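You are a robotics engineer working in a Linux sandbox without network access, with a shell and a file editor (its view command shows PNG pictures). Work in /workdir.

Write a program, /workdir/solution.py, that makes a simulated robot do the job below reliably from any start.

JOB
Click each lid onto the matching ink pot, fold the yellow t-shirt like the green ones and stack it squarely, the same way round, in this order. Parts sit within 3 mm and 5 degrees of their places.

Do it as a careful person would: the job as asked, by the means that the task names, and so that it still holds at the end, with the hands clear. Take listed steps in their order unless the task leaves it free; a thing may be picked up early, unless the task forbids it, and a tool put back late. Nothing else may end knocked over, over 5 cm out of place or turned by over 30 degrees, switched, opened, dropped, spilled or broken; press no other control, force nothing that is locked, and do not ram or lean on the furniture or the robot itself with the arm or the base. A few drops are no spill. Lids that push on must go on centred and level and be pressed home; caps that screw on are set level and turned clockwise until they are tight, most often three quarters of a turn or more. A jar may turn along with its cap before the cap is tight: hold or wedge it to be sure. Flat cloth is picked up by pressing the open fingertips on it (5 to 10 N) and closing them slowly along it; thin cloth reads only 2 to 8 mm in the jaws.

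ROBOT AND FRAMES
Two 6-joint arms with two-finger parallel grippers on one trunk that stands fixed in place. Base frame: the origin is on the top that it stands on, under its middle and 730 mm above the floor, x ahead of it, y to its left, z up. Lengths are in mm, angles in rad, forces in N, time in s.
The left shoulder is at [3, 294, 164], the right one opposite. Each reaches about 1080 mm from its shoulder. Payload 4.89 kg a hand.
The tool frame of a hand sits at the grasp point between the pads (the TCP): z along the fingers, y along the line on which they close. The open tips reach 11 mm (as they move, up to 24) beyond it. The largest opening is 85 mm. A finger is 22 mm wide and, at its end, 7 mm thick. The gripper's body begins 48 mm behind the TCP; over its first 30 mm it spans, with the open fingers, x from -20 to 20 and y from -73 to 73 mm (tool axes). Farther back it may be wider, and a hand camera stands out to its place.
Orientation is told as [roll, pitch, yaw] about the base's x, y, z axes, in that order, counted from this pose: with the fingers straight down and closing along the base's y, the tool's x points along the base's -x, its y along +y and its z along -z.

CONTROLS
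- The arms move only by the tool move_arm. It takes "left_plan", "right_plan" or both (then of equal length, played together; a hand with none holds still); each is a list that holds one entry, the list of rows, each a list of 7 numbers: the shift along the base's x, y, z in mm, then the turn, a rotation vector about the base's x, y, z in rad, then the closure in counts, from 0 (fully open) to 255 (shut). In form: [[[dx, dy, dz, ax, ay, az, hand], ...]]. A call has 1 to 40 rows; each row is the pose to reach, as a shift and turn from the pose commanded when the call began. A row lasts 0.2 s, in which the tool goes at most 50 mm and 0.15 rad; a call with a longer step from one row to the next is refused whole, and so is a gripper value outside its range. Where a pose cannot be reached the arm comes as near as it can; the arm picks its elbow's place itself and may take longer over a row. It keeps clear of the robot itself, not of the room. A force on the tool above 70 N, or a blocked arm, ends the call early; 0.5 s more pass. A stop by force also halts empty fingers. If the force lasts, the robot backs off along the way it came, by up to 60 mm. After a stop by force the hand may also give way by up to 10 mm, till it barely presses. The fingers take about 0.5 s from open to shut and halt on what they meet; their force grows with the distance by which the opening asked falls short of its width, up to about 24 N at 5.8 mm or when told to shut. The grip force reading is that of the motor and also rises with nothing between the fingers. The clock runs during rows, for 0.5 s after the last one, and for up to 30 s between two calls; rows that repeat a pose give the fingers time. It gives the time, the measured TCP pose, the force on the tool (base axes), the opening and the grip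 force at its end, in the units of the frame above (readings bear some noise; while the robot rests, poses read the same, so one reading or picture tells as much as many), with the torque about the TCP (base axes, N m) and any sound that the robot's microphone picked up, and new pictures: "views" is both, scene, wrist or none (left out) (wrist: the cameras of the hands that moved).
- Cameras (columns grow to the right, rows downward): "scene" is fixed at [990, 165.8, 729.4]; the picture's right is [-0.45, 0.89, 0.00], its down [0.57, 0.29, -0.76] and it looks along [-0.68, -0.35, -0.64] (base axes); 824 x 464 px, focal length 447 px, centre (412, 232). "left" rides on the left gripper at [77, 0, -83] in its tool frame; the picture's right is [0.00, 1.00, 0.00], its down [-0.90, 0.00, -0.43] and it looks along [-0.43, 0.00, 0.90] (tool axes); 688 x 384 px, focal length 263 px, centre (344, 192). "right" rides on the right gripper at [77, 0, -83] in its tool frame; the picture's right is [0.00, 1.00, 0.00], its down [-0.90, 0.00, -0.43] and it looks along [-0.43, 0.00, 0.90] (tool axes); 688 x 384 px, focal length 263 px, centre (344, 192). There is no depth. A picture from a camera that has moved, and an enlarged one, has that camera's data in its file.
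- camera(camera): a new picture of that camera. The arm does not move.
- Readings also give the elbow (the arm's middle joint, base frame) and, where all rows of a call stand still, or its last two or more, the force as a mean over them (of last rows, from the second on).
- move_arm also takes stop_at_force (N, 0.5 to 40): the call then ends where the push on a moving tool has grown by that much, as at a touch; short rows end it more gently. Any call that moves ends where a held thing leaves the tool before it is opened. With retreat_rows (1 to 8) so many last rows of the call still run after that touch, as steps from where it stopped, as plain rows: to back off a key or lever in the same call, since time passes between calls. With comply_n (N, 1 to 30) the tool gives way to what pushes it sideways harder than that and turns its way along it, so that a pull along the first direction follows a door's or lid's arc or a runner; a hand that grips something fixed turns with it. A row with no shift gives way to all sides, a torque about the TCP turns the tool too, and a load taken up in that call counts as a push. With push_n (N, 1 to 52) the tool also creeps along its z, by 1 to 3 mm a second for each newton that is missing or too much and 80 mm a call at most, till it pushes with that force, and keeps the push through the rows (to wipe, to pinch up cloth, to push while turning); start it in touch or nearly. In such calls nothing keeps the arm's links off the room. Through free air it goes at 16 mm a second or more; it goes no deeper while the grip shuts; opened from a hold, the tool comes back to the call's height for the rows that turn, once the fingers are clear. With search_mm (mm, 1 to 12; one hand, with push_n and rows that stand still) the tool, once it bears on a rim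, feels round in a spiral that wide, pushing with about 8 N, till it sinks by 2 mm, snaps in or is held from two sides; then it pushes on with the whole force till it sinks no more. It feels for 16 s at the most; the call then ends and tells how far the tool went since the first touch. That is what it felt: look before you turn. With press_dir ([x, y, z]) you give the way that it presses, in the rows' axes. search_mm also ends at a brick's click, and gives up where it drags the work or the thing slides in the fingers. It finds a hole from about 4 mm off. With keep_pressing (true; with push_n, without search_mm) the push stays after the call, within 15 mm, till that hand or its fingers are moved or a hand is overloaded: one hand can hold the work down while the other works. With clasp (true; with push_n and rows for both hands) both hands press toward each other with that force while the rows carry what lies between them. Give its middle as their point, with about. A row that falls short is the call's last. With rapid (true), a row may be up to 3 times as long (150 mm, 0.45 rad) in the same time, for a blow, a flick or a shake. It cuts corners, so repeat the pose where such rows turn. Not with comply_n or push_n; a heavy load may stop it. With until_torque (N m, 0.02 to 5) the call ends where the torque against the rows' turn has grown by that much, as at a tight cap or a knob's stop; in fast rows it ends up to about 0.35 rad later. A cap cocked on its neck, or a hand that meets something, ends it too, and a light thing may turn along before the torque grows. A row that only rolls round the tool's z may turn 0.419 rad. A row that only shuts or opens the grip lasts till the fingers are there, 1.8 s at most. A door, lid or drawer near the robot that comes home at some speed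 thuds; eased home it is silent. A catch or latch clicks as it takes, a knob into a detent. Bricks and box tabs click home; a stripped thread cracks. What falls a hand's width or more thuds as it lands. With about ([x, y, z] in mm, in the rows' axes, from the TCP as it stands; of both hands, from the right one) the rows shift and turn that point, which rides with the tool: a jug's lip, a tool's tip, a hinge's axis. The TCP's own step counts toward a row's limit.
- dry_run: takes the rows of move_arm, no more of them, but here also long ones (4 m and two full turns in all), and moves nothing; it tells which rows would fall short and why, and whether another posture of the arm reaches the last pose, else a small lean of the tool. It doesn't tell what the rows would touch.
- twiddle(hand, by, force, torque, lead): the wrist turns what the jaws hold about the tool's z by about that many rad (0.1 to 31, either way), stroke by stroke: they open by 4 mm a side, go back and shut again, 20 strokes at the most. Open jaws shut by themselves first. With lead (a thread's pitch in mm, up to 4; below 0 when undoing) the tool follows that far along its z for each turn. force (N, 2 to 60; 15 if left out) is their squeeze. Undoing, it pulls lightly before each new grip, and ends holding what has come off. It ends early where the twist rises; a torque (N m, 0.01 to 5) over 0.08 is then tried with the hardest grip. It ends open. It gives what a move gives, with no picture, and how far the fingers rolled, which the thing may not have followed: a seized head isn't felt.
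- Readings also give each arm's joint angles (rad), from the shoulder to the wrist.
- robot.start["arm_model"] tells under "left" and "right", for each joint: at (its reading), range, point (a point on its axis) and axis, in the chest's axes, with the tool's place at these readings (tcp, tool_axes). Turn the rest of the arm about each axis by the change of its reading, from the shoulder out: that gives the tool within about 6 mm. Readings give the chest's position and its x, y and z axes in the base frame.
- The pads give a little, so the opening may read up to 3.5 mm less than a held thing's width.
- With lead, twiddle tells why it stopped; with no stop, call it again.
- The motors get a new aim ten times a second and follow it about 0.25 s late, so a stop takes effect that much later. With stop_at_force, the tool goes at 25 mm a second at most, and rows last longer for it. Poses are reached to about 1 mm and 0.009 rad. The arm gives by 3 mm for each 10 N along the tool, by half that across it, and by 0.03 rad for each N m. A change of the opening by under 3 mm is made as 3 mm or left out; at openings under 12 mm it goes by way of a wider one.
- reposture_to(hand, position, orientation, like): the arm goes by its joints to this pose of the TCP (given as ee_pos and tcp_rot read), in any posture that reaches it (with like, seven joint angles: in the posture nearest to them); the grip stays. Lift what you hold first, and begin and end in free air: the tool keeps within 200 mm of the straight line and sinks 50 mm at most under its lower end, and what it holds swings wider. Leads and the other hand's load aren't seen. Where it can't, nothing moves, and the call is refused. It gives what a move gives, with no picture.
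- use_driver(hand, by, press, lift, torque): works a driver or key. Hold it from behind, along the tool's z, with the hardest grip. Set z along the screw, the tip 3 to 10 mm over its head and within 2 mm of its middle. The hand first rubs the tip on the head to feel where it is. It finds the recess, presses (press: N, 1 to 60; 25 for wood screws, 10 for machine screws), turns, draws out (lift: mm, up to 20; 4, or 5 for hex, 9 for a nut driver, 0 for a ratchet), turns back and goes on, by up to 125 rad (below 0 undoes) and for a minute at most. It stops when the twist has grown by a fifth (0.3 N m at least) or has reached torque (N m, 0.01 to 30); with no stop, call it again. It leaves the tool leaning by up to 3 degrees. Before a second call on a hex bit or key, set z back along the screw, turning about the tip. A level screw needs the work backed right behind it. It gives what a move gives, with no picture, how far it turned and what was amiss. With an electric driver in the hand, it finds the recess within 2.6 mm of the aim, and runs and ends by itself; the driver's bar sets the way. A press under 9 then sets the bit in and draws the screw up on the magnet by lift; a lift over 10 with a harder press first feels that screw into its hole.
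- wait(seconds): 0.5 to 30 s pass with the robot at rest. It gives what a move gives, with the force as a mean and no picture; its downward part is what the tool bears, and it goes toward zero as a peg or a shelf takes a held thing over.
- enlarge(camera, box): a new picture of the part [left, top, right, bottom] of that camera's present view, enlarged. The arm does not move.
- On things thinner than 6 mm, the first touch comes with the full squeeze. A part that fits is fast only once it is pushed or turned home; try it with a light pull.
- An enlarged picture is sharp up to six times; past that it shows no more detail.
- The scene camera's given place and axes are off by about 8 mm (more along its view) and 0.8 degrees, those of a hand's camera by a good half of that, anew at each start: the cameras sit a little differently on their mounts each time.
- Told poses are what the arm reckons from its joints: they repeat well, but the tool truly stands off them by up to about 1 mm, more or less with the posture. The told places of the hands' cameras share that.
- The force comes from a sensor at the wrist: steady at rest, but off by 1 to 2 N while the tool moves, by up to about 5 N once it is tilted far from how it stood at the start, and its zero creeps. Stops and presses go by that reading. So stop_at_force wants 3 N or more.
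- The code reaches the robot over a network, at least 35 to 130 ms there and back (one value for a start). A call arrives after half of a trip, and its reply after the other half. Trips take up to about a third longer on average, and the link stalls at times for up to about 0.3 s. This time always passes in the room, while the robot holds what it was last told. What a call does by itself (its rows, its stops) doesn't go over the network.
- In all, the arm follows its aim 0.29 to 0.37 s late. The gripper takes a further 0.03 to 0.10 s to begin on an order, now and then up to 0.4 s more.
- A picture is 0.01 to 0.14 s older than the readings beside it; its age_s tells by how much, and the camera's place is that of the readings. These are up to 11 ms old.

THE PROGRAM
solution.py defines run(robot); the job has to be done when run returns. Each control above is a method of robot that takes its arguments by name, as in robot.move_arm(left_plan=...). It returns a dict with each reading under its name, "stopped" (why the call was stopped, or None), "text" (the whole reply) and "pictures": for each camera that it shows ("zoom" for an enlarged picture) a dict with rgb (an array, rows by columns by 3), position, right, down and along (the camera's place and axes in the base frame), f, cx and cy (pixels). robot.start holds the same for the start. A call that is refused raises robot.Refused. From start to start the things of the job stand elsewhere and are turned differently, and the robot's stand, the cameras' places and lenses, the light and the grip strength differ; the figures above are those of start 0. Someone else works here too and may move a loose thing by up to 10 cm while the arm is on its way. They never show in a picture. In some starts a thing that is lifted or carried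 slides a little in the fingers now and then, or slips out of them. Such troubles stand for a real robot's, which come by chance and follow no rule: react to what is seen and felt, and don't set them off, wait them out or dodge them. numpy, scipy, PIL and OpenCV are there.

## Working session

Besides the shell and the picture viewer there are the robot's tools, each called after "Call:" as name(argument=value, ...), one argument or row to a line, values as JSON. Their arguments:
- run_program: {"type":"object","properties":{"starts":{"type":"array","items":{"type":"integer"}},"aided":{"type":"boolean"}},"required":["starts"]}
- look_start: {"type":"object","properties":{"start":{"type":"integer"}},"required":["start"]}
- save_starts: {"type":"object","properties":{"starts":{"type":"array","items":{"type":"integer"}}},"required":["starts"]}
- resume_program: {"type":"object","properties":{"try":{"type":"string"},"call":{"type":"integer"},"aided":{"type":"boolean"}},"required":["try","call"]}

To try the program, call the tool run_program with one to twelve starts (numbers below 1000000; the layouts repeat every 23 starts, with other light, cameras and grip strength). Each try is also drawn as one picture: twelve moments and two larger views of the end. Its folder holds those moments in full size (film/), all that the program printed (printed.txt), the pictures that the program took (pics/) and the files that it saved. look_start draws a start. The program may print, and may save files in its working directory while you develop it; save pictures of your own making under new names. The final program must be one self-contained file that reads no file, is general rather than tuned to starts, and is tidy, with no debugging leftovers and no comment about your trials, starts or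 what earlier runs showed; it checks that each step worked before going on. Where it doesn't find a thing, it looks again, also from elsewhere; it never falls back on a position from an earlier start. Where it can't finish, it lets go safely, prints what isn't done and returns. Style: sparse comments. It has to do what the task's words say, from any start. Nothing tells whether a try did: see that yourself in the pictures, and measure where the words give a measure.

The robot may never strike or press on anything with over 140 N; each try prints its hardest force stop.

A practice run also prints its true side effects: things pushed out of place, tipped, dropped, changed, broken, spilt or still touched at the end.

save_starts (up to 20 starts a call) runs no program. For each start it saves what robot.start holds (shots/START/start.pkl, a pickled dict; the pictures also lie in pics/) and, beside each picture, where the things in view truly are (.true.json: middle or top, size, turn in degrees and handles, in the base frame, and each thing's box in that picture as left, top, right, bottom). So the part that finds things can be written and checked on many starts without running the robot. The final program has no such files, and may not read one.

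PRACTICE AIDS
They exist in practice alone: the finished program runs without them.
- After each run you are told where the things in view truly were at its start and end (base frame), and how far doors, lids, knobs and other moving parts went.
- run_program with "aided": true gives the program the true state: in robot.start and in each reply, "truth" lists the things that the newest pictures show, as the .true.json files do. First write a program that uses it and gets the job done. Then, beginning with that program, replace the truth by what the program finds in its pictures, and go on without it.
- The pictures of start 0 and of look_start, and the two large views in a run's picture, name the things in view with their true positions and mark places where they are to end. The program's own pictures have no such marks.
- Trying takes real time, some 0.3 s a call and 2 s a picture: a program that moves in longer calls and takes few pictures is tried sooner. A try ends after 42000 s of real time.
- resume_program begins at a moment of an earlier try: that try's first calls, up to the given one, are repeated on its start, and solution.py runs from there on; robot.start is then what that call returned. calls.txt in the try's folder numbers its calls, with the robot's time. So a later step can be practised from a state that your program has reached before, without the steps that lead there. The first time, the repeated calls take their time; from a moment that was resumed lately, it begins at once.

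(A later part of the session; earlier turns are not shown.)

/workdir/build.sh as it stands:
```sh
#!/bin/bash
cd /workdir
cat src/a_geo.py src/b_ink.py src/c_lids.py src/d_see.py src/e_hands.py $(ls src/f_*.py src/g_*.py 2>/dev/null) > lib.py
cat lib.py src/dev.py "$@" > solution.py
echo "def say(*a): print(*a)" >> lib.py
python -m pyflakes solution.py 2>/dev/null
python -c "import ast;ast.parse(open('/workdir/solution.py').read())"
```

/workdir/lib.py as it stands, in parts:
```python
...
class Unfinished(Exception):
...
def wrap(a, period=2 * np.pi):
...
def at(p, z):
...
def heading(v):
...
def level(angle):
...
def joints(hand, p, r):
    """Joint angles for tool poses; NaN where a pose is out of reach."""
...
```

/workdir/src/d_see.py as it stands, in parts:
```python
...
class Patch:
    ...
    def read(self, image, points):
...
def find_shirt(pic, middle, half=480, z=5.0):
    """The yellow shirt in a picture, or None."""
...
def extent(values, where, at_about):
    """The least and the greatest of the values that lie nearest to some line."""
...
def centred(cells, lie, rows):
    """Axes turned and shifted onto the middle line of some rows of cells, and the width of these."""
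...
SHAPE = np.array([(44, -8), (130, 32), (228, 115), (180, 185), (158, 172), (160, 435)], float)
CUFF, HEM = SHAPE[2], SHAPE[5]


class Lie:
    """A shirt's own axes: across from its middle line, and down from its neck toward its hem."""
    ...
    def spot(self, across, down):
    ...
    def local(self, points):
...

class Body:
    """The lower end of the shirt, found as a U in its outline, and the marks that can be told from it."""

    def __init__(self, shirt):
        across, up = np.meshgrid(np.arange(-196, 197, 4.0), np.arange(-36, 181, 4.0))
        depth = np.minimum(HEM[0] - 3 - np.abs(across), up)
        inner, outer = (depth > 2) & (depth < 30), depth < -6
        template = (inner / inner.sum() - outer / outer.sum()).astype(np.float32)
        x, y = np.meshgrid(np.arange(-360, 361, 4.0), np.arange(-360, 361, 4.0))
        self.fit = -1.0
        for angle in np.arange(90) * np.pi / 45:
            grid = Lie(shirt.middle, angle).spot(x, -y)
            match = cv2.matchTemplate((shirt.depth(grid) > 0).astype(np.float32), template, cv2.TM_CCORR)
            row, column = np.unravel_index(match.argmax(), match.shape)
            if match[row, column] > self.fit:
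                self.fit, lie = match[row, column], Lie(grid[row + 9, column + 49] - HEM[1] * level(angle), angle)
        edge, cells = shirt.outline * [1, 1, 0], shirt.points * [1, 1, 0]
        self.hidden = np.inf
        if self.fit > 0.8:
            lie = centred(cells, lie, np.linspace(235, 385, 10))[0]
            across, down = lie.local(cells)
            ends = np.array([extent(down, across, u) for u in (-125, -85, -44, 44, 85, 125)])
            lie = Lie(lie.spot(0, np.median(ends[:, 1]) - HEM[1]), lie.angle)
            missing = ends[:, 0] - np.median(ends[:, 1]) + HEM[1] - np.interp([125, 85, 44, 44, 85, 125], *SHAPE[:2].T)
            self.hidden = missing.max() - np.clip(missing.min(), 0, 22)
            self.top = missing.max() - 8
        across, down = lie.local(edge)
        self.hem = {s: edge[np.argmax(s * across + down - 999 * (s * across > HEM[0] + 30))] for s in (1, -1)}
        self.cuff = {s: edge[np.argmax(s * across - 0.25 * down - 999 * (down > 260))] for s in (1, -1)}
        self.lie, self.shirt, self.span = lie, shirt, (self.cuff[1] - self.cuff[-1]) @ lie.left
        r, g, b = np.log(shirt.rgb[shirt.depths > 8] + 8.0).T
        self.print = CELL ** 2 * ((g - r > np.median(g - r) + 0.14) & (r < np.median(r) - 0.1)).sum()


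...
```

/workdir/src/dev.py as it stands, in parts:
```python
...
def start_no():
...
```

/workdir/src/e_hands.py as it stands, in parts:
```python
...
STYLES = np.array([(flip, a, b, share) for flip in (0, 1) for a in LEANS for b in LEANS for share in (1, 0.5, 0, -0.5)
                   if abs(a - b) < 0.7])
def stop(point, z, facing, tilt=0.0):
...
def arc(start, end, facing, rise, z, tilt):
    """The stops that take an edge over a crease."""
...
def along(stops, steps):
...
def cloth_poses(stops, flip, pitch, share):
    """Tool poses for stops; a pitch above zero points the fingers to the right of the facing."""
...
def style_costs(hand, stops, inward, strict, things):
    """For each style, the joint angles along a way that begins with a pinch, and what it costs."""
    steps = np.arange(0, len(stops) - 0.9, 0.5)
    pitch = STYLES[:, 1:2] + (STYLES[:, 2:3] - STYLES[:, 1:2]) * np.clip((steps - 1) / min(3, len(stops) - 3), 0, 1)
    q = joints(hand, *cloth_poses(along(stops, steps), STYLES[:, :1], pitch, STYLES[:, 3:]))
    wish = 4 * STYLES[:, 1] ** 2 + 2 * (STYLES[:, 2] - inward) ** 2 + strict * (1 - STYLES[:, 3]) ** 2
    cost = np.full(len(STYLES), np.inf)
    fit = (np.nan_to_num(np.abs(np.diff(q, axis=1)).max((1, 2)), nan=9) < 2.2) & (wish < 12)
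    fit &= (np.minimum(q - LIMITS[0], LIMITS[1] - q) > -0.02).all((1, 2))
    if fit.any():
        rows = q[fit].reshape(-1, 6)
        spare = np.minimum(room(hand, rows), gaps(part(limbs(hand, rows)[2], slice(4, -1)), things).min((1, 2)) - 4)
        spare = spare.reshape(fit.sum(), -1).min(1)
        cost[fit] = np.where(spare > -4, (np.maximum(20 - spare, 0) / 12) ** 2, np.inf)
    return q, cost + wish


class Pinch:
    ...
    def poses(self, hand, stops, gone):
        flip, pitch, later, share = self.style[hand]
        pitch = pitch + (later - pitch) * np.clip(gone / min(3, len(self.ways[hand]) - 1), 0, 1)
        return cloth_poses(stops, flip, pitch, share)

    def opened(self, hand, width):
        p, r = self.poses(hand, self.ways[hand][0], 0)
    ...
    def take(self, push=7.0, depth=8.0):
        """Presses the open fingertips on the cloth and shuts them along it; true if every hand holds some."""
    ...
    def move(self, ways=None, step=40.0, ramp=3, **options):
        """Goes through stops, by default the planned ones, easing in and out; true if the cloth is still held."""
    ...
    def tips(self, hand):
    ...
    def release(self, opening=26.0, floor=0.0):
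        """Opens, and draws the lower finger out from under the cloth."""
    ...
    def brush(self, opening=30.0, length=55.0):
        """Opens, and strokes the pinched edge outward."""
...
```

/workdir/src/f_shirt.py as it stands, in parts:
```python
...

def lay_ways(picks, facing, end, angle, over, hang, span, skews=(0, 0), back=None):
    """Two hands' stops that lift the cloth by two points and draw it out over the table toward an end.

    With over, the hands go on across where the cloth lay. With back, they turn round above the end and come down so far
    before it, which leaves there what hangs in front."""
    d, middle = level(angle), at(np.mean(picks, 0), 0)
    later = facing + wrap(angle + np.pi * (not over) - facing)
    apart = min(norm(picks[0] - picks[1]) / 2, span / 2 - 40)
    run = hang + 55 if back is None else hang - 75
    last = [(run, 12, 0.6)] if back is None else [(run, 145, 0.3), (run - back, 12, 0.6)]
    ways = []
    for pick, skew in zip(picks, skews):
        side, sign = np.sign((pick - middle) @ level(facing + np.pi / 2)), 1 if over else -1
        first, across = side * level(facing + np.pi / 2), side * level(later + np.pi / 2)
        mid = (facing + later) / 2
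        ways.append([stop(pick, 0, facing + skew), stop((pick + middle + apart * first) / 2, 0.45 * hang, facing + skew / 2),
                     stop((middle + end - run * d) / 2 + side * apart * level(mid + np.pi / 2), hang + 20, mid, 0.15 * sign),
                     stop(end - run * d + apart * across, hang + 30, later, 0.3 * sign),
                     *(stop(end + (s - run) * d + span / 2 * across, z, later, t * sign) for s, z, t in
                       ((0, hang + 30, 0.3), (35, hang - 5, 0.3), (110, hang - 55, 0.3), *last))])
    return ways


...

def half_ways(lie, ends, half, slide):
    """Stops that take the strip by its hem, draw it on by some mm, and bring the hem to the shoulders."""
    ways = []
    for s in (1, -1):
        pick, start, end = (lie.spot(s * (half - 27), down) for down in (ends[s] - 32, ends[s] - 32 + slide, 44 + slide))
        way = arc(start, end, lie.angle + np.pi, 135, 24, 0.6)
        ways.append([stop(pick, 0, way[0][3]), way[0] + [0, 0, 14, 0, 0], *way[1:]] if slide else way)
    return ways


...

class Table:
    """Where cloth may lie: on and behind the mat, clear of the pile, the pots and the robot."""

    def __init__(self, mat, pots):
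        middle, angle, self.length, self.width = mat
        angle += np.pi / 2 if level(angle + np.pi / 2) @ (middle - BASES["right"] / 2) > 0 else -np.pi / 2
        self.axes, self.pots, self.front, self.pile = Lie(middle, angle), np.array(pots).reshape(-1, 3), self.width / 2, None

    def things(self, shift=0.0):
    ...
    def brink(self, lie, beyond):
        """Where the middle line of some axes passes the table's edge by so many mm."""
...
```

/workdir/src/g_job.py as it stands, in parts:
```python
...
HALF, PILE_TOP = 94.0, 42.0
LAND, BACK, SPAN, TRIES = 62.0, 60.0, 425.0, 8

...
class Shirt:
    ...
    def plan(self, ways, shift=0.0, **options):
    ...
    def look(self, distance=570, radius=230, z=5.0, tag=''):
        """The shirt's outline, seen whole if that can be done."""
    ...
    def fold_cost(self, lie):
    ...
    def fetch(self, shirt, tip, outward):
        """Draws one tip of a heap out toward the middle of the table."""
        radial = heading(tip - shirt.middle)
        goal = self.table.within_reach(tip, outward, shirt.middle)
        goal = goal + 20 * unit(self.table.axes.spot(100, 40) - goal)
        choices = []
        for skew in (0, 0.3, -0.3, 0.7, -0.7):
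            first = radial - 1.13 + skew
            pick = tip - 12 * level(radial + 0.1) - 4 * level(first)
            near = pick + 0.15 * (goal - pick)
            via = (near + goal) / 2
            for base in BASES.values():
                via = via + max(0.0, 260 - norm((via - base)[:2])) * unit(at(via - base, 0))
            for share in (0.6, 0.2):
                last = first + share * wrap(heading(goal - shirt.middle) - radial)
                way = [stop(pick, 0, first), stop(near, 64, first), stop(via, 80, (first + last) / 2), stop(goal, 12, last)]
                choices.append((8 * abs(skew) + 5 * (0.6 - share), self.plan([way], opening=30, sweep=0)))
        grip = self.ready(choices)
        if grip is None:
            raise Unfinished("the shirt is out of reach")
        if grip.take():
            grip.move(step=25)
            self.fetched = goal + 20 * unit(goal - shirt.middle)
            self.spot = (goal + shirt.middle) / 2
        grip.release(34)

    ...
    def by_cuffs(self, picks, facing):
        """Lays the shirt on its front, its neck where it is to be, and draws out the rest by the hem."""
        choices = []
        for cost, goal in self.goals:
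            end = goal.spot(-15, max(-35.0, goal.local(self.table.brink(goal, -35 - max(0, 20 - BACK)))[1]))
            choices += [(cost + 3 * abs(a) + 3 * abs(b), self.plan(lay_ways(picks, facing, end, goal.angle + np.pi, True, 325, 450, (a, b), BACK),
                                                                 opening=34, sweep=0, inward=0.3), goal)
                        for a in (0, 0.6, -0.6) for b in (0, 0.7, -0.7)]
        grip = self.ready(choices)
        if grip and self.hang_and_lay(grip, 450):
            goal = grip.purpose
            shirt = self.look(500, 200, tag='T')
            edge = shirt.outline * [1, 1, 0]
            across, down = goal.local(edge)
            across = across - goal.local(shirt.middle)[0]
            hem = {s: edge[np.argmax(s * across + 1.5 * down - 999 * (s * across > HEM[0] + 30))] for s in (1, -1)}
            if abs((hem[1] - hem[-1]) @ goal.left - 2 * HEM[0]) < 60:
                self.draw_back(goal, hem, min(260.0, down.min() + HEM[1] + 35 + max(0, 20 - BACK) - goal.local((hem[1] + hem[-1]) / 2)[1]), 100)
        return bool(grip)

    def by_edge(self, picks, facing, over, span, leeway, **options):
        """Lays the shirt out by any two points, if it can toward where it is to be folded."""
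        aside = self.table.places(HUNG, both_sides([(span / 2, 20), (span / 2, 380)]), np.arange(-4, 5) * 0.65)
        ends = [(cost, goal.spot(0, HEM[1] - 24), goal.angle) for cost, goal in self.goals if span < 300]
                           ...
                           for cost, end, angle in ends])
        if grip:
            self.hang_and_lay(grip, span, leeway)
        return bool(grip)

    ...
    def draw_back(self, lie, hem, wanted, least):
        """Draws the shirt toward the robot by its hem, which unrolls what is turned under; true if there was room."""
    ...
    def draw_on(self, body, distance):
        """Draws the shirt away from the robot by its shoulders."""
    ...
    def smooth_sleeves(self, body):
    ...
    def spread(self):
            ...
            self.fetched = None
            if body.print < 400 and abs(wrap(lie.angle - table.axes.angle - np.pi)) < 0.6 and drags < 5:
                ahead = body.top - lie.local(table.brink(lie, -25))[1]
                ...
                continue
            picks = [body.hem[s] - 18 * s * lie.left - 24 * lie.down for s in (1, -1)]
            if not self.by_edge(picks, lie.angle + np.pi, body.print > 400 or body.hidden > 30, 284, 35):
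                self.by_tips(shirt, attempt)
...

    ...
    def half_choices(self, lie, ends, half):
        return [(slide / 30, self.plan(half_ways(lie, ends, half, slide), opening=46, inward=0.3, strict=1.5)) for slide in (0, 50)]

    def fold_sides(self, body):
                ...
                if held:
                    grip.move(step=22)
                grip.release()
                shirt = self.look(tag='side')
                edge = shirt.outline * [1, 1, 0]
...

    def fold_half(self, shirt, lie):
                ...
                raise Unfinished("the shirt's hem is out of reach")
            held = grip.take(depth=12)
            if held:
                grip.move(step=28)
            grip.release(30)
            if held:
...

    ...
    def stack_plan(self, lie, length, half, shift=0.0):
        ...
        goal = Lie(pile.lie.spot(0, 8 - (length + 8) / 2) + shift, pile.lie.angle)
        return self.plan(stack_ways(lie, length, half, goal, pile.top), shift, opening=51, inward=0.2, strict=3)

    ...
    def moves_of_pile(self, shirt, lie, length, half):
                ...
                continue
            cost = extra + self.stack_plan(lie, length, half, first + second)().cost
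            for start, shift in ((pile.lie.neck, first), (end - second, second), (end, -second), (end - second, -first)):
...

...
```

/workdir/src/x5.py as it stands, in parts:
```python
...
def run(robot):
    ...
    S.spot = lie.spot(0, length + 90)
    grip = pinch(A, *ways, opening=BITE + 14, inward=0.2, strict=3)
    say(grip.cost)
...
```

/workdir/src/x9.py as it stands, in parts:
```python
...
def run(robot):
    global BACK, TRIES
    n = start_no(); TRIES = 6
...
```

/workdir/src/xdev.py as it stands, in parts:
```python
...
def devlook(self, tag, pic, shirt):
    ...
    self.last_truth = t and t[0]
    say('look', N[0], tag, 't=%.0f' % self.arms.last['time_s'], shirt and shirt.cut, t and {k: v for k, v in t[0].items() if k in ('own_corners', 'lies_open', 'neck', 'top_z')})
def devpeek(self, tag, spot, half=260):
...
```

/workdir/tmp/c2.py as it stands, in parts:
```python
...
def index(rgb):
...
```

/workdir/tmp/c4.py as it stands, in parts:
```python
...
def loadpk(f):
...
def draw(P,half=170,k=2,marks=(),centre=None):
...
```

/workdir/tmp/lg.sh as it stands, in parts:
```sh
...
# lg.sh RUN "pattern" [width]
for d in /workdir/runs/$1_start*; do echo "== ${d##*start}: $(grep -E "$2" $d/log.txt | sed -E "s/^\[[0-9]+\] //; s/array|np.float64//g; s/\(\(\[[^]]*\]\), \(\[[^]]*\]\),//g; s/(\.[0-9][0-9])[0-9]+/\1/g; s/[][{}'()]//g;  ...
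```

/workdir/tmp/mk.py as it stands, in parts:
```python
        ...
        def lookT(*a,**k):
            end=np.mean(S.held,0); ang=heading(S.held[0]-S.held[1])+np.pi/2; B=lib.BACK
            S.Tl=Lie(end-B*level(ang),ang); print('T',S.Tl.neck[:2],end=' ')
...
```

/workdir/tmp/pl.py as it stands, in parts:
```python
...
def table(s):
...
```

View /workdir/tmp/a.png

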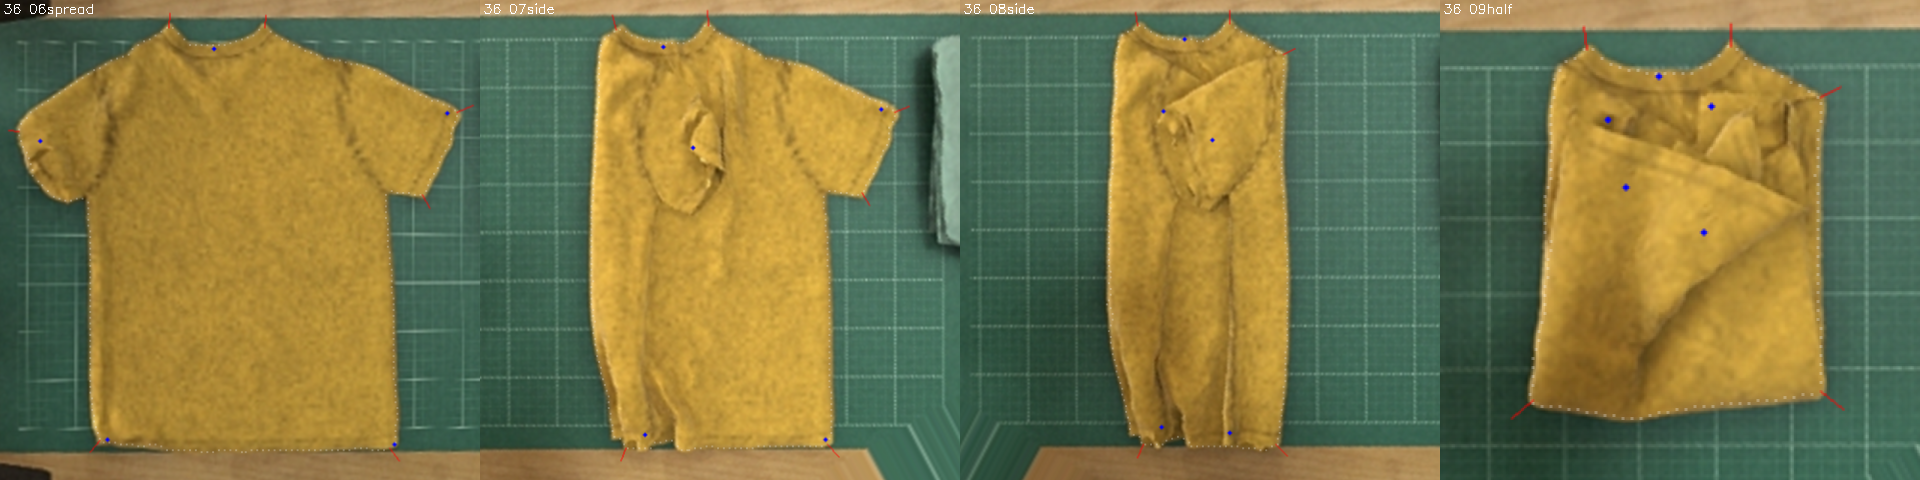

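```bash
cd /workdir; python - <<'E'
p='src/d_see.py'; s=open(p).read()
a=s.index("        self.hidden = np.inf"); b=s.index("        across, down = lie.local(edge)\n        self.hem")
s=s[:a]+'''        self.hidden, self.flat = np.inf, False
        if self.fit > 0.8:
            lie = centred(cells, lie, np.linspace(235, 385, 10))[0]
            across, down = lie.local(cells)
            lie = Lie(lie.spot(0, np.median([extent(down, across, u)[1] for u in range(-125, 126, 50)]) - HEM[1]), lie.angle)
            middle, top, rough = neck_of(cells, lie)
            self.hidden, self.flat = max(top, 0) + rough, top < 32 and rough < 17
            if self.flat:
                neck = lie.spot(middle, top)
                lie = Lie(neck, heading(lie.spot(0, HEM[1]) - neck))
'''+s[b:]
s=s.replace('''class Body:
''','''def neck_of(cells, lie):
    """Where the line of neck and shoulders fits the upper edge of some cells, across and down, and how much of it is missing."""
    across, down = lie.local(cells)
    columns = np.arange(-170, 171, 4.0)
    edge = np.array([extent(down, across, u)[0] for u in columns])
    fits = []
    for middle in range(-50, 51, 2):
        near = np.abs(columns - middle) < 116
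        rest = edge[near] - np.interp(np.abs(columns[near] - middle), *NECK.T)
        rest -= np.clip(np.polyfit(columns[near], rest, 1)[0], -0.1, 0.1) * (columns[near] - middle)
        top = np.median(rest)
        fits.append((np.abs(rest - top).mean(), middle, top, np.percentile(rest - top, 95)))
    return min(fits)[1:]


class Body:
''')
s=s.replace("CUFF, HEM = SHAPE[2], SHAPE[5]","CUFF, HEM = SHAPE[2], SHAPE[5]\nNECK = np.array([(0, 13), (24, 10), (48, -8), (62, 3), (130, 36)], float)")
open(p,'w').write(s)
E
./build.sh src/xdev.py; cd tmp; cat > bt.py <<'E'
from c4 import *
import glob
for f in sorted(glob.glob('../runs/031_*/v_*[kd].pkl')+glob.glob('../runs/032_*/v_*d.pkl')+glob.glob('../runs/030_*/v_*T.pkl')[:3]+glob.glob('../runs/023_start[12]*/v_0[67]*.pkl')):
    pic,t=loadpk(f)
    if not t or t['centre'][2]<0 or t['lies_open']<0.6: continue
    P=find_shirt(pic,t['centre']); b=Body(P)
    if b.fit>0.85: print(f[8:-4].replace('_start','/').replace('v_','')[:12],'%.2f hid %.0f %d'%(b.fit,b.hidden,b.flat),np.round(neck_of(P.points*[1,1,0],b.lie)),np.round(b.lie.local(at(t['neck'],0))),round(float(np.mean([b.lie.local(b.hem[s])[1] for s in (1,-1)]))),end=' | ')
E
python bt.py | fold -w 250
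```

```text
023/12/07spr 0.98 hid 8 1 [ 0. -0.  3.] [-0. -1.] 420 | 023/17/07spr 1.00 hid 12 1 [ 0. -0.  8.] [15.  4.] 428 | 023/2/06spre 0.98 hid 11 1 [ 4. -0.  6.] [23. -1.] 423 | 023/2/07slee 0.98 hid 9 1 [0. 0. 6.] [19.  3.] 423 | 023/20/07spr 0.94 hid 24 1 
[-2.  0. 12.] [20.  6.] 420 | 030/25/04T 0.99 hid 124 0 [-50. 108.  15.] [-32. 209.] 428 | 030/48/04T 0.92 hid 140 0 [-50. 124.  15.] [-32. 219.] 425 | 030/71/04T 0.98 hid 96 0 [-50.  80.  16.] [-40. 139.] 424 | 031/13/06bac 0.88 hid 82 0 [-50.  61. 
 21.] [-42. 107.] 409 | 031/13/07fwd 0.88 hid 76 0 [-20.  57.  19.] [-18.  95.] 406 | 031/59/06bac 0.92 hid 45 0 [-48.  42.   3.] [-8. 35.] 436 | 032/1/12spre 0.98 hid 159 0 [-26. 150.   9.] [-11. 239.] 424 | 032/1/13spre 0.98 hid 162 0 [-26. 151.  1
1.] [-11. 240.] 425 | 032/12/06spr 0.98 hid 19 1 [ 0. -0.  2.] [-5.  9.] 413 | 032/12/07spr 0.99 hid 26 1 [0. 0. 2.] [-5.  9.] 410 | 032/12/08spr 0.99 hid 28 1 [-2.  0.  2.] [-5.  8.] 412 | 032/12/09spr 1.00 hid 28 1 [ 0. -0.  2.] [-4.  6.] 410 | 032
/12/10spr 1.00 hid 21 1 [ 0. -0.  7.] [-4. 10.] 421 | 032/15/12spr 0.99 hid 18 1 [ 0. -0.  3.] [-15.  12.] 422 | 032/25/10spr 0.92 hid 68 0 [22. 58. 10.] [17. 71.] 426 | 032/25/11spr 0.91 hid 65 0 [10. 57.  8.] [ 9. 71.] 426 | 032/36/05spr 0.99 hid 1
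7 1 [0. 0. 4.] [ 2. 16.] 420 | 032/36/06spr 1.00 hid 3 1 [ 2. -0.  2.] [-2. 16.] 428 | 032/8/13spre 0.99 hid 108 0 [-50.  93.  16.] [-13. 173.] 427 | 032/8/14spre 0.98 hid 110 0 [-50.  95.  16.] [-13. 174.] 427 | 
```

```bash
cd /workdir/tmp; cat > bv.py <<'E'
from c4 import *
import glob
ims=[]
for f in sys.argv[1:]:
    f=glob.glob('../runs/%s_start%s/v_%s*.pkl'%tuple(f.split('/')))[0]
    pic,t=loadpk(f); P=find_shirt(pic,t['centre']); b=Body(P)
    m=[b.lie.spot(0,d) for d in range(0,436,15)]+[b.lie.spot(s*u,v) for u,v in NECK for s in (1,-1)]+list(b.hem.values())+list(b.cuff.values())
    ims.append(cv2.resize(draw(P,half=290,marks=m),(320,320),interpolation=cv2.INTER_AREA))
cv2.imwrite('a.png',np.hstack(ims))
E
python bv.py 023/17/07 023/2/06 023/20/07 032/15/12 032/36/06
```

```text
(no output)
```

View /workdir/tmp/a.png

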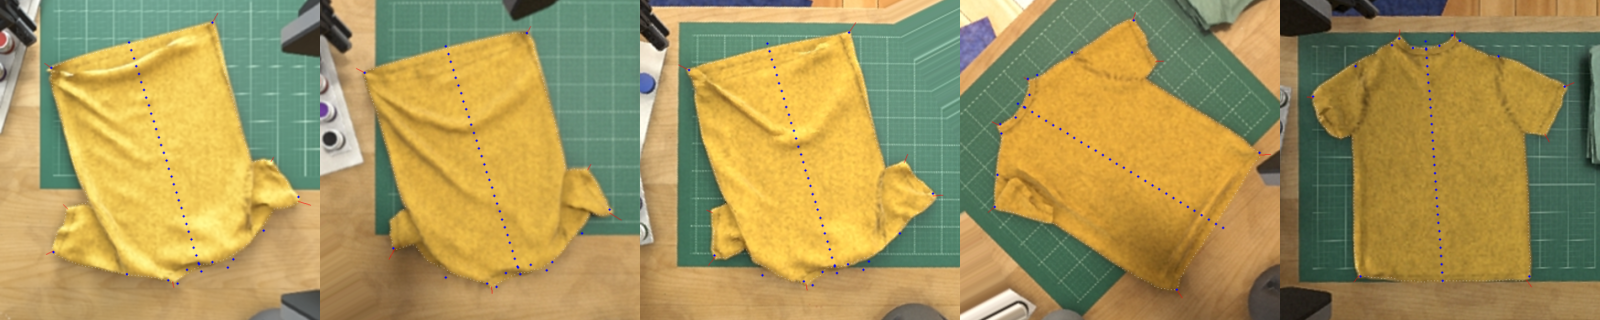

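```bash
cd /workdir/runs; cat 0[23]*/log.txt | grep -oE "[\"'][a-z][^\"']{25,140}" | sed -E 's/[0-9.]+/N/g' | cut -c1-90 | sort | uniq -c | sort -rn | head -20; cat 0*/printed.txt | sed -E 's/[0-9.]+/N/g' | cut -c1-80 | sort | uniq -c | sort -rn | head -5; cat 02[0-9]*/log.txt 03*/log.txt | grep "move True" | grep -cE "\), 0\.[0-9],"
```

```text
     91 "stopped in row N (right hand): the force on the tool changed by as much as was asked; the
     50 "stopped in row N (left hand): the force on the tool changed by as much as was asked; the 
     17 "the shirt could not be spread out
     12 "right hand out of reach, approached as far as the arm can: row N (row N: the arm can
      8 's line, as far along as th
      7 "the yellow shirt was not found
      5 't take that pose from this posture; short by N mm and N rad)
      5 't take that pose from this posture; short by N mm and N rad
      5 's body; short by N mm and N rad)
      4 'stops so far: N, the hardest at N N
      4 'stopped in row N (left hand): the arm was blocked (arm near the other arm); the commanded
      4 "right hand out of reach, approached as far as the arm can: row N (row N: the arm would me
      2 't take that pose from this posture; short by N mm and N ra
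      1 'stopped in row N (left hand): the held thing left the tool; the commanded pose is now the
      1 'stopped in row N (left hand): the force on the tool passed its limit at N N (the readings
      1 'left hand out of reach, approached as far as the arm can: row N (row N: the arm would mee
      1 "left hand out of reach, approached as far as the arm can: row N (row N: the arm would mee
     15 Traceback (most recent call last):
     15   File "solutionNpy", line N, in run
     15   File "<frozen runpy>", line N, in _run_module_as_main
     15   File "<frozen runpy>", line N, in _run_code
2
```

```bash
cd /workdir/runs; grep -l "held thing left" 0*/log.txt; grep -h -B2 "held thing left" 0[23]*/log.txt | sed -E "s/array|np.float64//g; s/(\.[0-9])[0-9]+/\1/g; s/[][{}'()]//g; s/ +/ /g" | cut -c1-250; grep -E "move True" 02[0-9]*/log.txt 03*/log.txt | grep -E "\), 0\.[0-9]," | sed -E "s/array|np.float64//g; s/(\.[0-9])[0-9]+/\1/g; s/[][{}'()]//g; s/ +/ /g" | cut -c1-200; grep -h -E "passed its limit|was blocked" -B2 032*/log.txt | sed -E "s/array|np.float64//g; s/(\.[0-9])[0-9]+/\1/g; s/[][{}'()]//g; s/ +/ /g" | cut -c1-260
```

```text
010_start0/log.txt
031_start48/log.txt
1058 pinch right: 1. , 0. , -0.3, 0.5, 727.6, -436.5, 3.1, 8.5, left: 0. , 0. , 0.6, 0.5, 754.5, -21.1, 3.7, 7.5 
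1139 move True right: 408.3, -419.1, 355.6, 8.2, 0.5, 0.9, -1.7, left: 412.5, -49. , 356.6, 6.8, 1. , 2.2, 0.6 
1179 move False right: 407.3, -471.8, 356.2, 8.2, 0.4, 0.9, -1.7, left: 412.1, 4. , 356.4, 0.0, 0.7, 1.9, 1.3 stopped in row 12 left hand: the held thing left the tool; the commanded pose is now the measured one
023_start9/log.txt:3139 move True left: 388.8, -165.4, 24. , 2.4, 1.4, -0.6, 0.6, right: 425.8, -311.7, 25.2, 0.0, 1.1, -0.1, 2.2 
032_start3/log.txt:2270 move True left: 150.5, 34.3, 447.3, 0.0, -0.6, -0.2, 0.3, right: 3.1, -209.4, 446.7, 5.2, 0.9, 0.7, -0.2 stops so far: 1, the hardest at 70 N
2025 pair cuff2:69, cuff3:69 apart 304
2026 ready 44.8
2202 pinch left: 1. , 0. , 0.3, 0.5, 226.2, 109.9, 22.4, 9.3, right: 1. , 0.3, 0.3, 1. , 127. , -163.4, 4.2, 8.7 stops so far: 1, the hardest at 70 N, stopped in row 7 left hand: the force on the tool passed its limit at 70 N the readings are from after the st
--
1055 pinch left: 0., 0., 0., 1., 606.9, 11.7, 2. , 4.1, right: 0. , 0. , 0.3, 1. , 416.5, -333.8, 1.7, 4.3 
1153 move True left: 178.7, -295.6, 444.5, 4.1, 1.2, 0.8, -0.5, right: 333.3, -553.1, 447.1, 4.1, 0.3, -0.6, 0.3 
1240 move False left: 149.9, -246.7, 444.5, 4.1, 1.4, 0.5, -0.3, right: 362.8, -602.3, 446.8, 4.1, -0.4, -0.1, -0.4 stops so far: 1, stopped in row 14 left hand: the arm was blocked arm near the other arm; the commanded pose is now the measured one
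--
2325 pinch left: 0. , 0.3, 0. , 1. , 757. , 10.7, 3. , 8.4, right: 0. , 0. , 0.3, 1. , 776. , -430.5, 0.1, 4.1 stops so far: 1
2445 move True left: 178.5, -295.1, 444.1, 4.9, 1.8, 0.6, -0.2, right: 333.6, -552.7, 445.9, 4.1, 0.5, -0.7, -0.3 stops so far: 1
2500 move False left: 148.7, -244.9, 443.7, 4.9, 1.7, 0.6, 0.2, right: 364.5, -603.5, 445.8, 4.1, -0.5, -0.9, -0.2 stops so far: 2, stopped in row 14 left hand: the arm was blocked arm near the other arm; the commanded pose is now the measured one
```

```bash
cd /workdir; python - <<'E'
p='src/e_hands.py'; s=open(p).read()
s=s.replace('''    q = joints(hand, *cloth_poses(along(stops, steps), STYLES[:, :1], pitch, STYLES[:, 3:]))''',
'''    share = 1 + (STYLES[:, 3:] - 1) * np.clip(steps - 1, 0, 1)
    q = joints(hand, *cloth_poses(along(stops, steps), STYLES[:, :1], pitch, share))''')
s=s.replace('''        return cloth_poses(stops, flip, pitch, share)

    def opened''','''        return cloth_poses(stops, flip, pitch, 1 + (share - 1) * np.clip(gone, 0, 1))

    def opened''')
open(p,'w').write(s)

p='src/f_shirt.py'; s=open(p).read()
a=s.index('def lay_ways'); b=s.index("    d, middle = level(angle)")
s=s[:a]+'''def lay_ways(picks, facing, end, angle, over, hang, span, skews=(0, 0), short=0.0):
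    """Two hands' stops that lift the cloth by two points and draw it out over the table toward an end.

    With over, the hands go on across where the cloth lay. With short, they come down so much sooner and more steeply."""
'''+s[b:]
s=s.replace('''    run = hang + 55 if back is None else hang - 75
    last = [(run, 12, 0.6)] if back is None else [(run, 145, 0.3), (run - back, 12, 0.6)]
''','''    run = hang + 55 - short
''')
s=s.replace("(110, hang - 55, 0.3), *last))])","(110, hang - 55, 0.3), (hang - 75, 145, 0.3), (run, 12, 0.6)))])")
a=s.index('def half_ways'); b=s.index('class Table')
s=s[:a]+'''def half_ways(lie, ends, half, slide, scoop):
    """Stops that take the strip by its hem, draw it on by some mm, and bring the hem to the shoulders."""
    ways = []
    for s in (1, -1):
        pick, start, end = (lie.spot(s * (half - 22), down) for down in (ends[s] - 32, ends[s] - 32 + slide, HEMEND + slide))
        way = arc(start, end, lie.angle + np.pi, 135, 26, 0.6)
        ways.append([stop(pick, 0, way[0][3], -scoop), *[way[0] + [0, 0, 14, 0, 0]] * (slide > 0), *way[1:]])
    return ways


def stack_ways(lie, length, half, goal, top):
    """Stops that take the folded shirt by its shoulders and lay it over, its neck to come where some axes begin."""
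    hang, later, ways = length + 8 - BITE, lie.angle + wrap(goal.angle + np.pi - lie.angle), []
    for s in (1, -1):
        pick = lie.spot(s * (half - 25), BITE)
        end = goal.spot(-s * (half - 25), BITE + LAND)
        up = pick + 0.6 * hang * lie.down
        ways.append([stop(pick, 0, lie.angle, -0.2), stop(pick + 0.25 * hang * lie.down, 0.62 * hang, lie.angle, -0.1),
                     stop(up, hang + top + 25, lie.angle),
                     *(stop(end + u * goal.down, top + z, later, t) for u, z, t in (
                         (hang + 4, hang + 25, 0), (hang - 10, hang - 4, 0.1), (0.5 * hang, 0.72 * hang + 10, 0.3),
                         (0.15 * hang, 0.36 * hang + 14, 0.4), (0, 17, 0.1)))])
    return ways


'''+s[b:]
open(p,'w').write(s)

p='src/g_job.py'; s=open(p).read()
s=s.replace('LAND, BACK, SPAN, TRIES = 62.0, 60.0, 425.0, 8','LAND, SHORT, SPAN, TRIES, HEMEND, BITE = 25.0, 70.0, 425.0, 8, 32.0, 42.0')
s=s.replace('''            end = goal.spot(-15, max(-35.0, goal.local(self.table.brink(goal, -35 - max(0, 20 - BACK)))[1]))''','''            end = goal.spot(-22, max(-40.0, goal.local(self.table.brink(goal, -50))[1]))''')
s=s.replace("325, 450, (a, b), BACK)","325, 450, (a, b), SHORT)")
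s=s.replace("min(260.0, down.min() + HEM[1] + 35 + max(0, 20 - BACK) - goal.local((hem[1] + hem[-1]) / 2)[1]), 100)","min(260.0, down.min() + HEM[1] + 45 - goal.local((hem[1] + hem[-1]) / 2)[1]), 100)")
a=s.index("            if body.print < 400 and abs(wrap"); b=s.index("            picks = [body.hem[s] - 18")
s=s[:a]+'''            if body.print < 400 and body.hidden < 160 and abs(wrap(lie.angle - table.axes.angle - np.pi)) < 0.6 and drags < 5:
                ahead = table.front - 15 - table.axes.local(shirt.outline)[1].max()
                goal = min(self.goals, key=lambda goal: goal[0] + 60 * abs(wrap(goal[1].angle - lie.angle)))
                drags += 1
                if not body.flat:
                    wanted = 2 * body.hidden + 15
                    if self.draw_back(lie, body.hem, wanted, 0.6 * wanted if ahead > 50 else 30) or ahead > 30 and self.draw_on(body, min(ahead, wanted)):
                        continue
                else:
                    behind = -lie.local(goal[1].neck)[1]
                    if abs(behind) > 20 and self.fold_cost(lie) > goal[0] + 6:
                        if self.draw_on(body, min(behind, ahead)) if behind > 0 else self.draw_back(lie, body.hem, -behind, 20):
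                            continue
                    if body.span > SPAN or smoothed:
                        return body
                    self.smooth_sleeves(body)
                    smoothed = True
                    continue
            drags = 0
            if body.flat and body.print < 400 and self.by_cuffs([body.cuff[s] - 22 * s * lie.left for s in (1, -1)], lie.angle + np.pi):
                continue
'''+s[b:]
s=s.replace("body.print > 400 or body.hidden > 30, 284, 35)","body.print > 400 or not body.flat, 284, 35)")
s=s.replace('''        return [(slide / 30, self.plan(half_ways(lie, ends, half, slide), opening=46, inward=0.3, strict=1.5)) for slide in (0, 50)]''',
'''        return [(slide / 30 + 3 * (scoop == 0), self.plan(half_ways(lie, ends, half, slide, scoop), opening=46, inward=0.3, strict=1.5))
                for slide in (0, 50) for scoop in (0.17, 0)]''')
s=s.replace('''                    grip.move(step=22)
                grip.release()
                shirt = self.look(tag='side')''','''                    grip.move(step=22)
                grip.release(floor=6)
                shirt = self.look(tag='side')''')
s=s.replace('''            held = grip.take(depth=12)
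            if held:
                grip.move(step=28)
            grip.release(30)''','''            held = grip.take(9, 12)
            if held:
                grip.move({h: way[1:-3] for h, way in grip.ways.items()}, step=28)  # dev
                devpeek(self, 'halfway', (grip.tips('left') + grip.tips('right')) / 2 - 70 * Z, 150)  # dev
                grip.move({h: way[-3:] for h, way in grip.ways.items()}, step=28)
            grip.release(30, 13)''')
s=s.replace("opening=51, inward=0.2, strict=3)","opening=BITE + 14, inward=0.2, strict=3)")
s=s.replace("self.stack_plan(lie, length, half, first + second)().cost","self.stack_plan(lie, length, half, first + second + 14 * (pile.lie.down - side))().cost")
s=s.replace("        if grip:\n            grip.brush()","        if grip is None:\n            raise Unfinished('both hands cannot reach the pile')\n        grip.brush()")
open(p,'w').write(s)
p='tmp/mk.py'; s=open(p).read()
s=s.replace("B=lib.BACK","B=-30")
open(p,'w').write(s)
p='src/x9.py'; s=open(p).read()
a=s.index("    global BACK"); b=s.index("    try:")
s=s[:a]+'''    global SHORT, TRIES, HEMEND, BITE
    n = start_no(); TRIES = 6
    if n in (2, 4, 0, 1): SHORT = 50.
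    if n in (2, 25, 13, 15, 3, 12): HEMEND, BITE = 24., 37.
    else: HEMEND, BITE = 36., 46.
'''+s[b:]
open(p,'w').write(s)
E
./build.sh src/xdev.py src/x9.py; cd tmp;  (python mk.py "[2,0,15,9]" > m1.txt 2>&1 & python mk.py "[3,20,4,1]" > m2.txt 2>&1; wait); cat m1.txt m2.txt
```

```text
== 2 [ 512. -250.] 6.2@[ 724. -188.]/180 6.5@[ 723. -191.]/173 6.9@[ 719. -214.]/166 7.2@[ 722. -164.]/187
  t16 fetch 0.8 cuffs 6.6 span 453 T [ 681. -166.] draw 200 3.0 lie [ 668. -161.] -180.0 sides 1.0 1.9 half 2.1 moves 3.6 [  0.   0. -10. 200.] 1.8 t21 sim149
== 0 [ 354. -270.] 15.0@[ 561. -237.]/166 16.8@[ 554. -279.]/159 17.4@[ 566. -214.]/173 65.6@[ 587. -190.]/180
  t47 fetch 9.0 cuffs 16.4 span 453 T [ 530. -206.] draw 199 3.9 lie [ 523. -199.] 166.0 sides 1.3 3.3 half 3.8 moves 3.0 [  0.  -0.  10. 200.] 1.2 t55 sim146
== 15 [396. -68.] 6.3@[519. 108.]/187 6.4@[530.  99.]/180 9.9@[539.  89.]/173 11.0@[484.  72.]/187
  t28 fetch 0.2 cuffs 7.3 span 453 T [476.  87.] draw 200 3.5 lie [472.  83.] -173.0 sides 1.1 0.3 half 6.5 moves 1.6 [ 0.  0. -0.  0.] 1.6 t33 sim128
== 9 [ 579. -267.] 7.2@[ 776. -234.]/166 7.2@[ 782. -217.]/180 7.4@[ 732. -227.]/180 7.5@[ 791. -231.]/173
  t13 fetch 0.2 cuffs 9.0 span 453 T [ 749. -195.] draw 200 1.9 lie [ 736. -194.] -180.0 sides 0.7 0.8 half 2.7 moves 6.6 [-120.   -0.   -0.  200.] 1.7 t22 sim174
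== 3 [ 375. -238.] 14.2@[ 587. -184.]/173 16.2@[ 562. -237.]/166 17.2@[ 575. -280.]/159 23.7@[ 549. -170.]/180
  t58 fetch 2.4 cuffs 14.8 span 453 T [ 549. -157.] draw 200 3.7 lie [ 544. -151.] 173.0 sides 1.3 2.8 half 5.1 moves 3.1 [  0.   0.  -7. 200.] 1.4 t65 sim147
== 20 [ 412. -266.] 14.3@[ 559. -233.]/166 14.6@[ 624. -210.]/173 14.8@[ 635. -196.]/180 15.6@[ 609. -233.]/166
  t46 fetch 7.2 cuffs 14.7 span 453 T [ 574. -214.] draw 199 2.9 lie [ 564. -206.] 166.0 sides 0.9 2.9 half 2.1 moves 3.5 [  0.  -0.  10. 200.] 1.8 t52 sim147
== 4 [ 570. -252.] 6.5@[ 753. -202.]/180 6.8@[ 772. -216.]/173 7.0@[ 772. -188.]/187 7.5@[ 757. -229.]/166
  t13 fetch 0.2 cuffs 7.7 span 453 T [ 740. -180.] draw 200 1.9 lie [ 727. -179.] -180.0 sides 0.7 0.8 half 2.3 moves 6.1 [-60.  -4. -17. 239.] 1.8 t23 sim172
== 1 [ 464. -280.] 10.3@[ 676. -224.]/173 10.6@[ 671. -247.]/166 11.1@[ 687. -210.]/180 12.8@[ 664. -289.]/159
  t28 fetch 1.2 cuffs 10.7 span 453 T [ 637. -197.] draw 200 2.2 lie [ 621. -190.] 173.0 sides 1.1 3.3 half 2.3 moves 6.7 [-89.  11.  24. 199.] 1.8 t44 sim183
```

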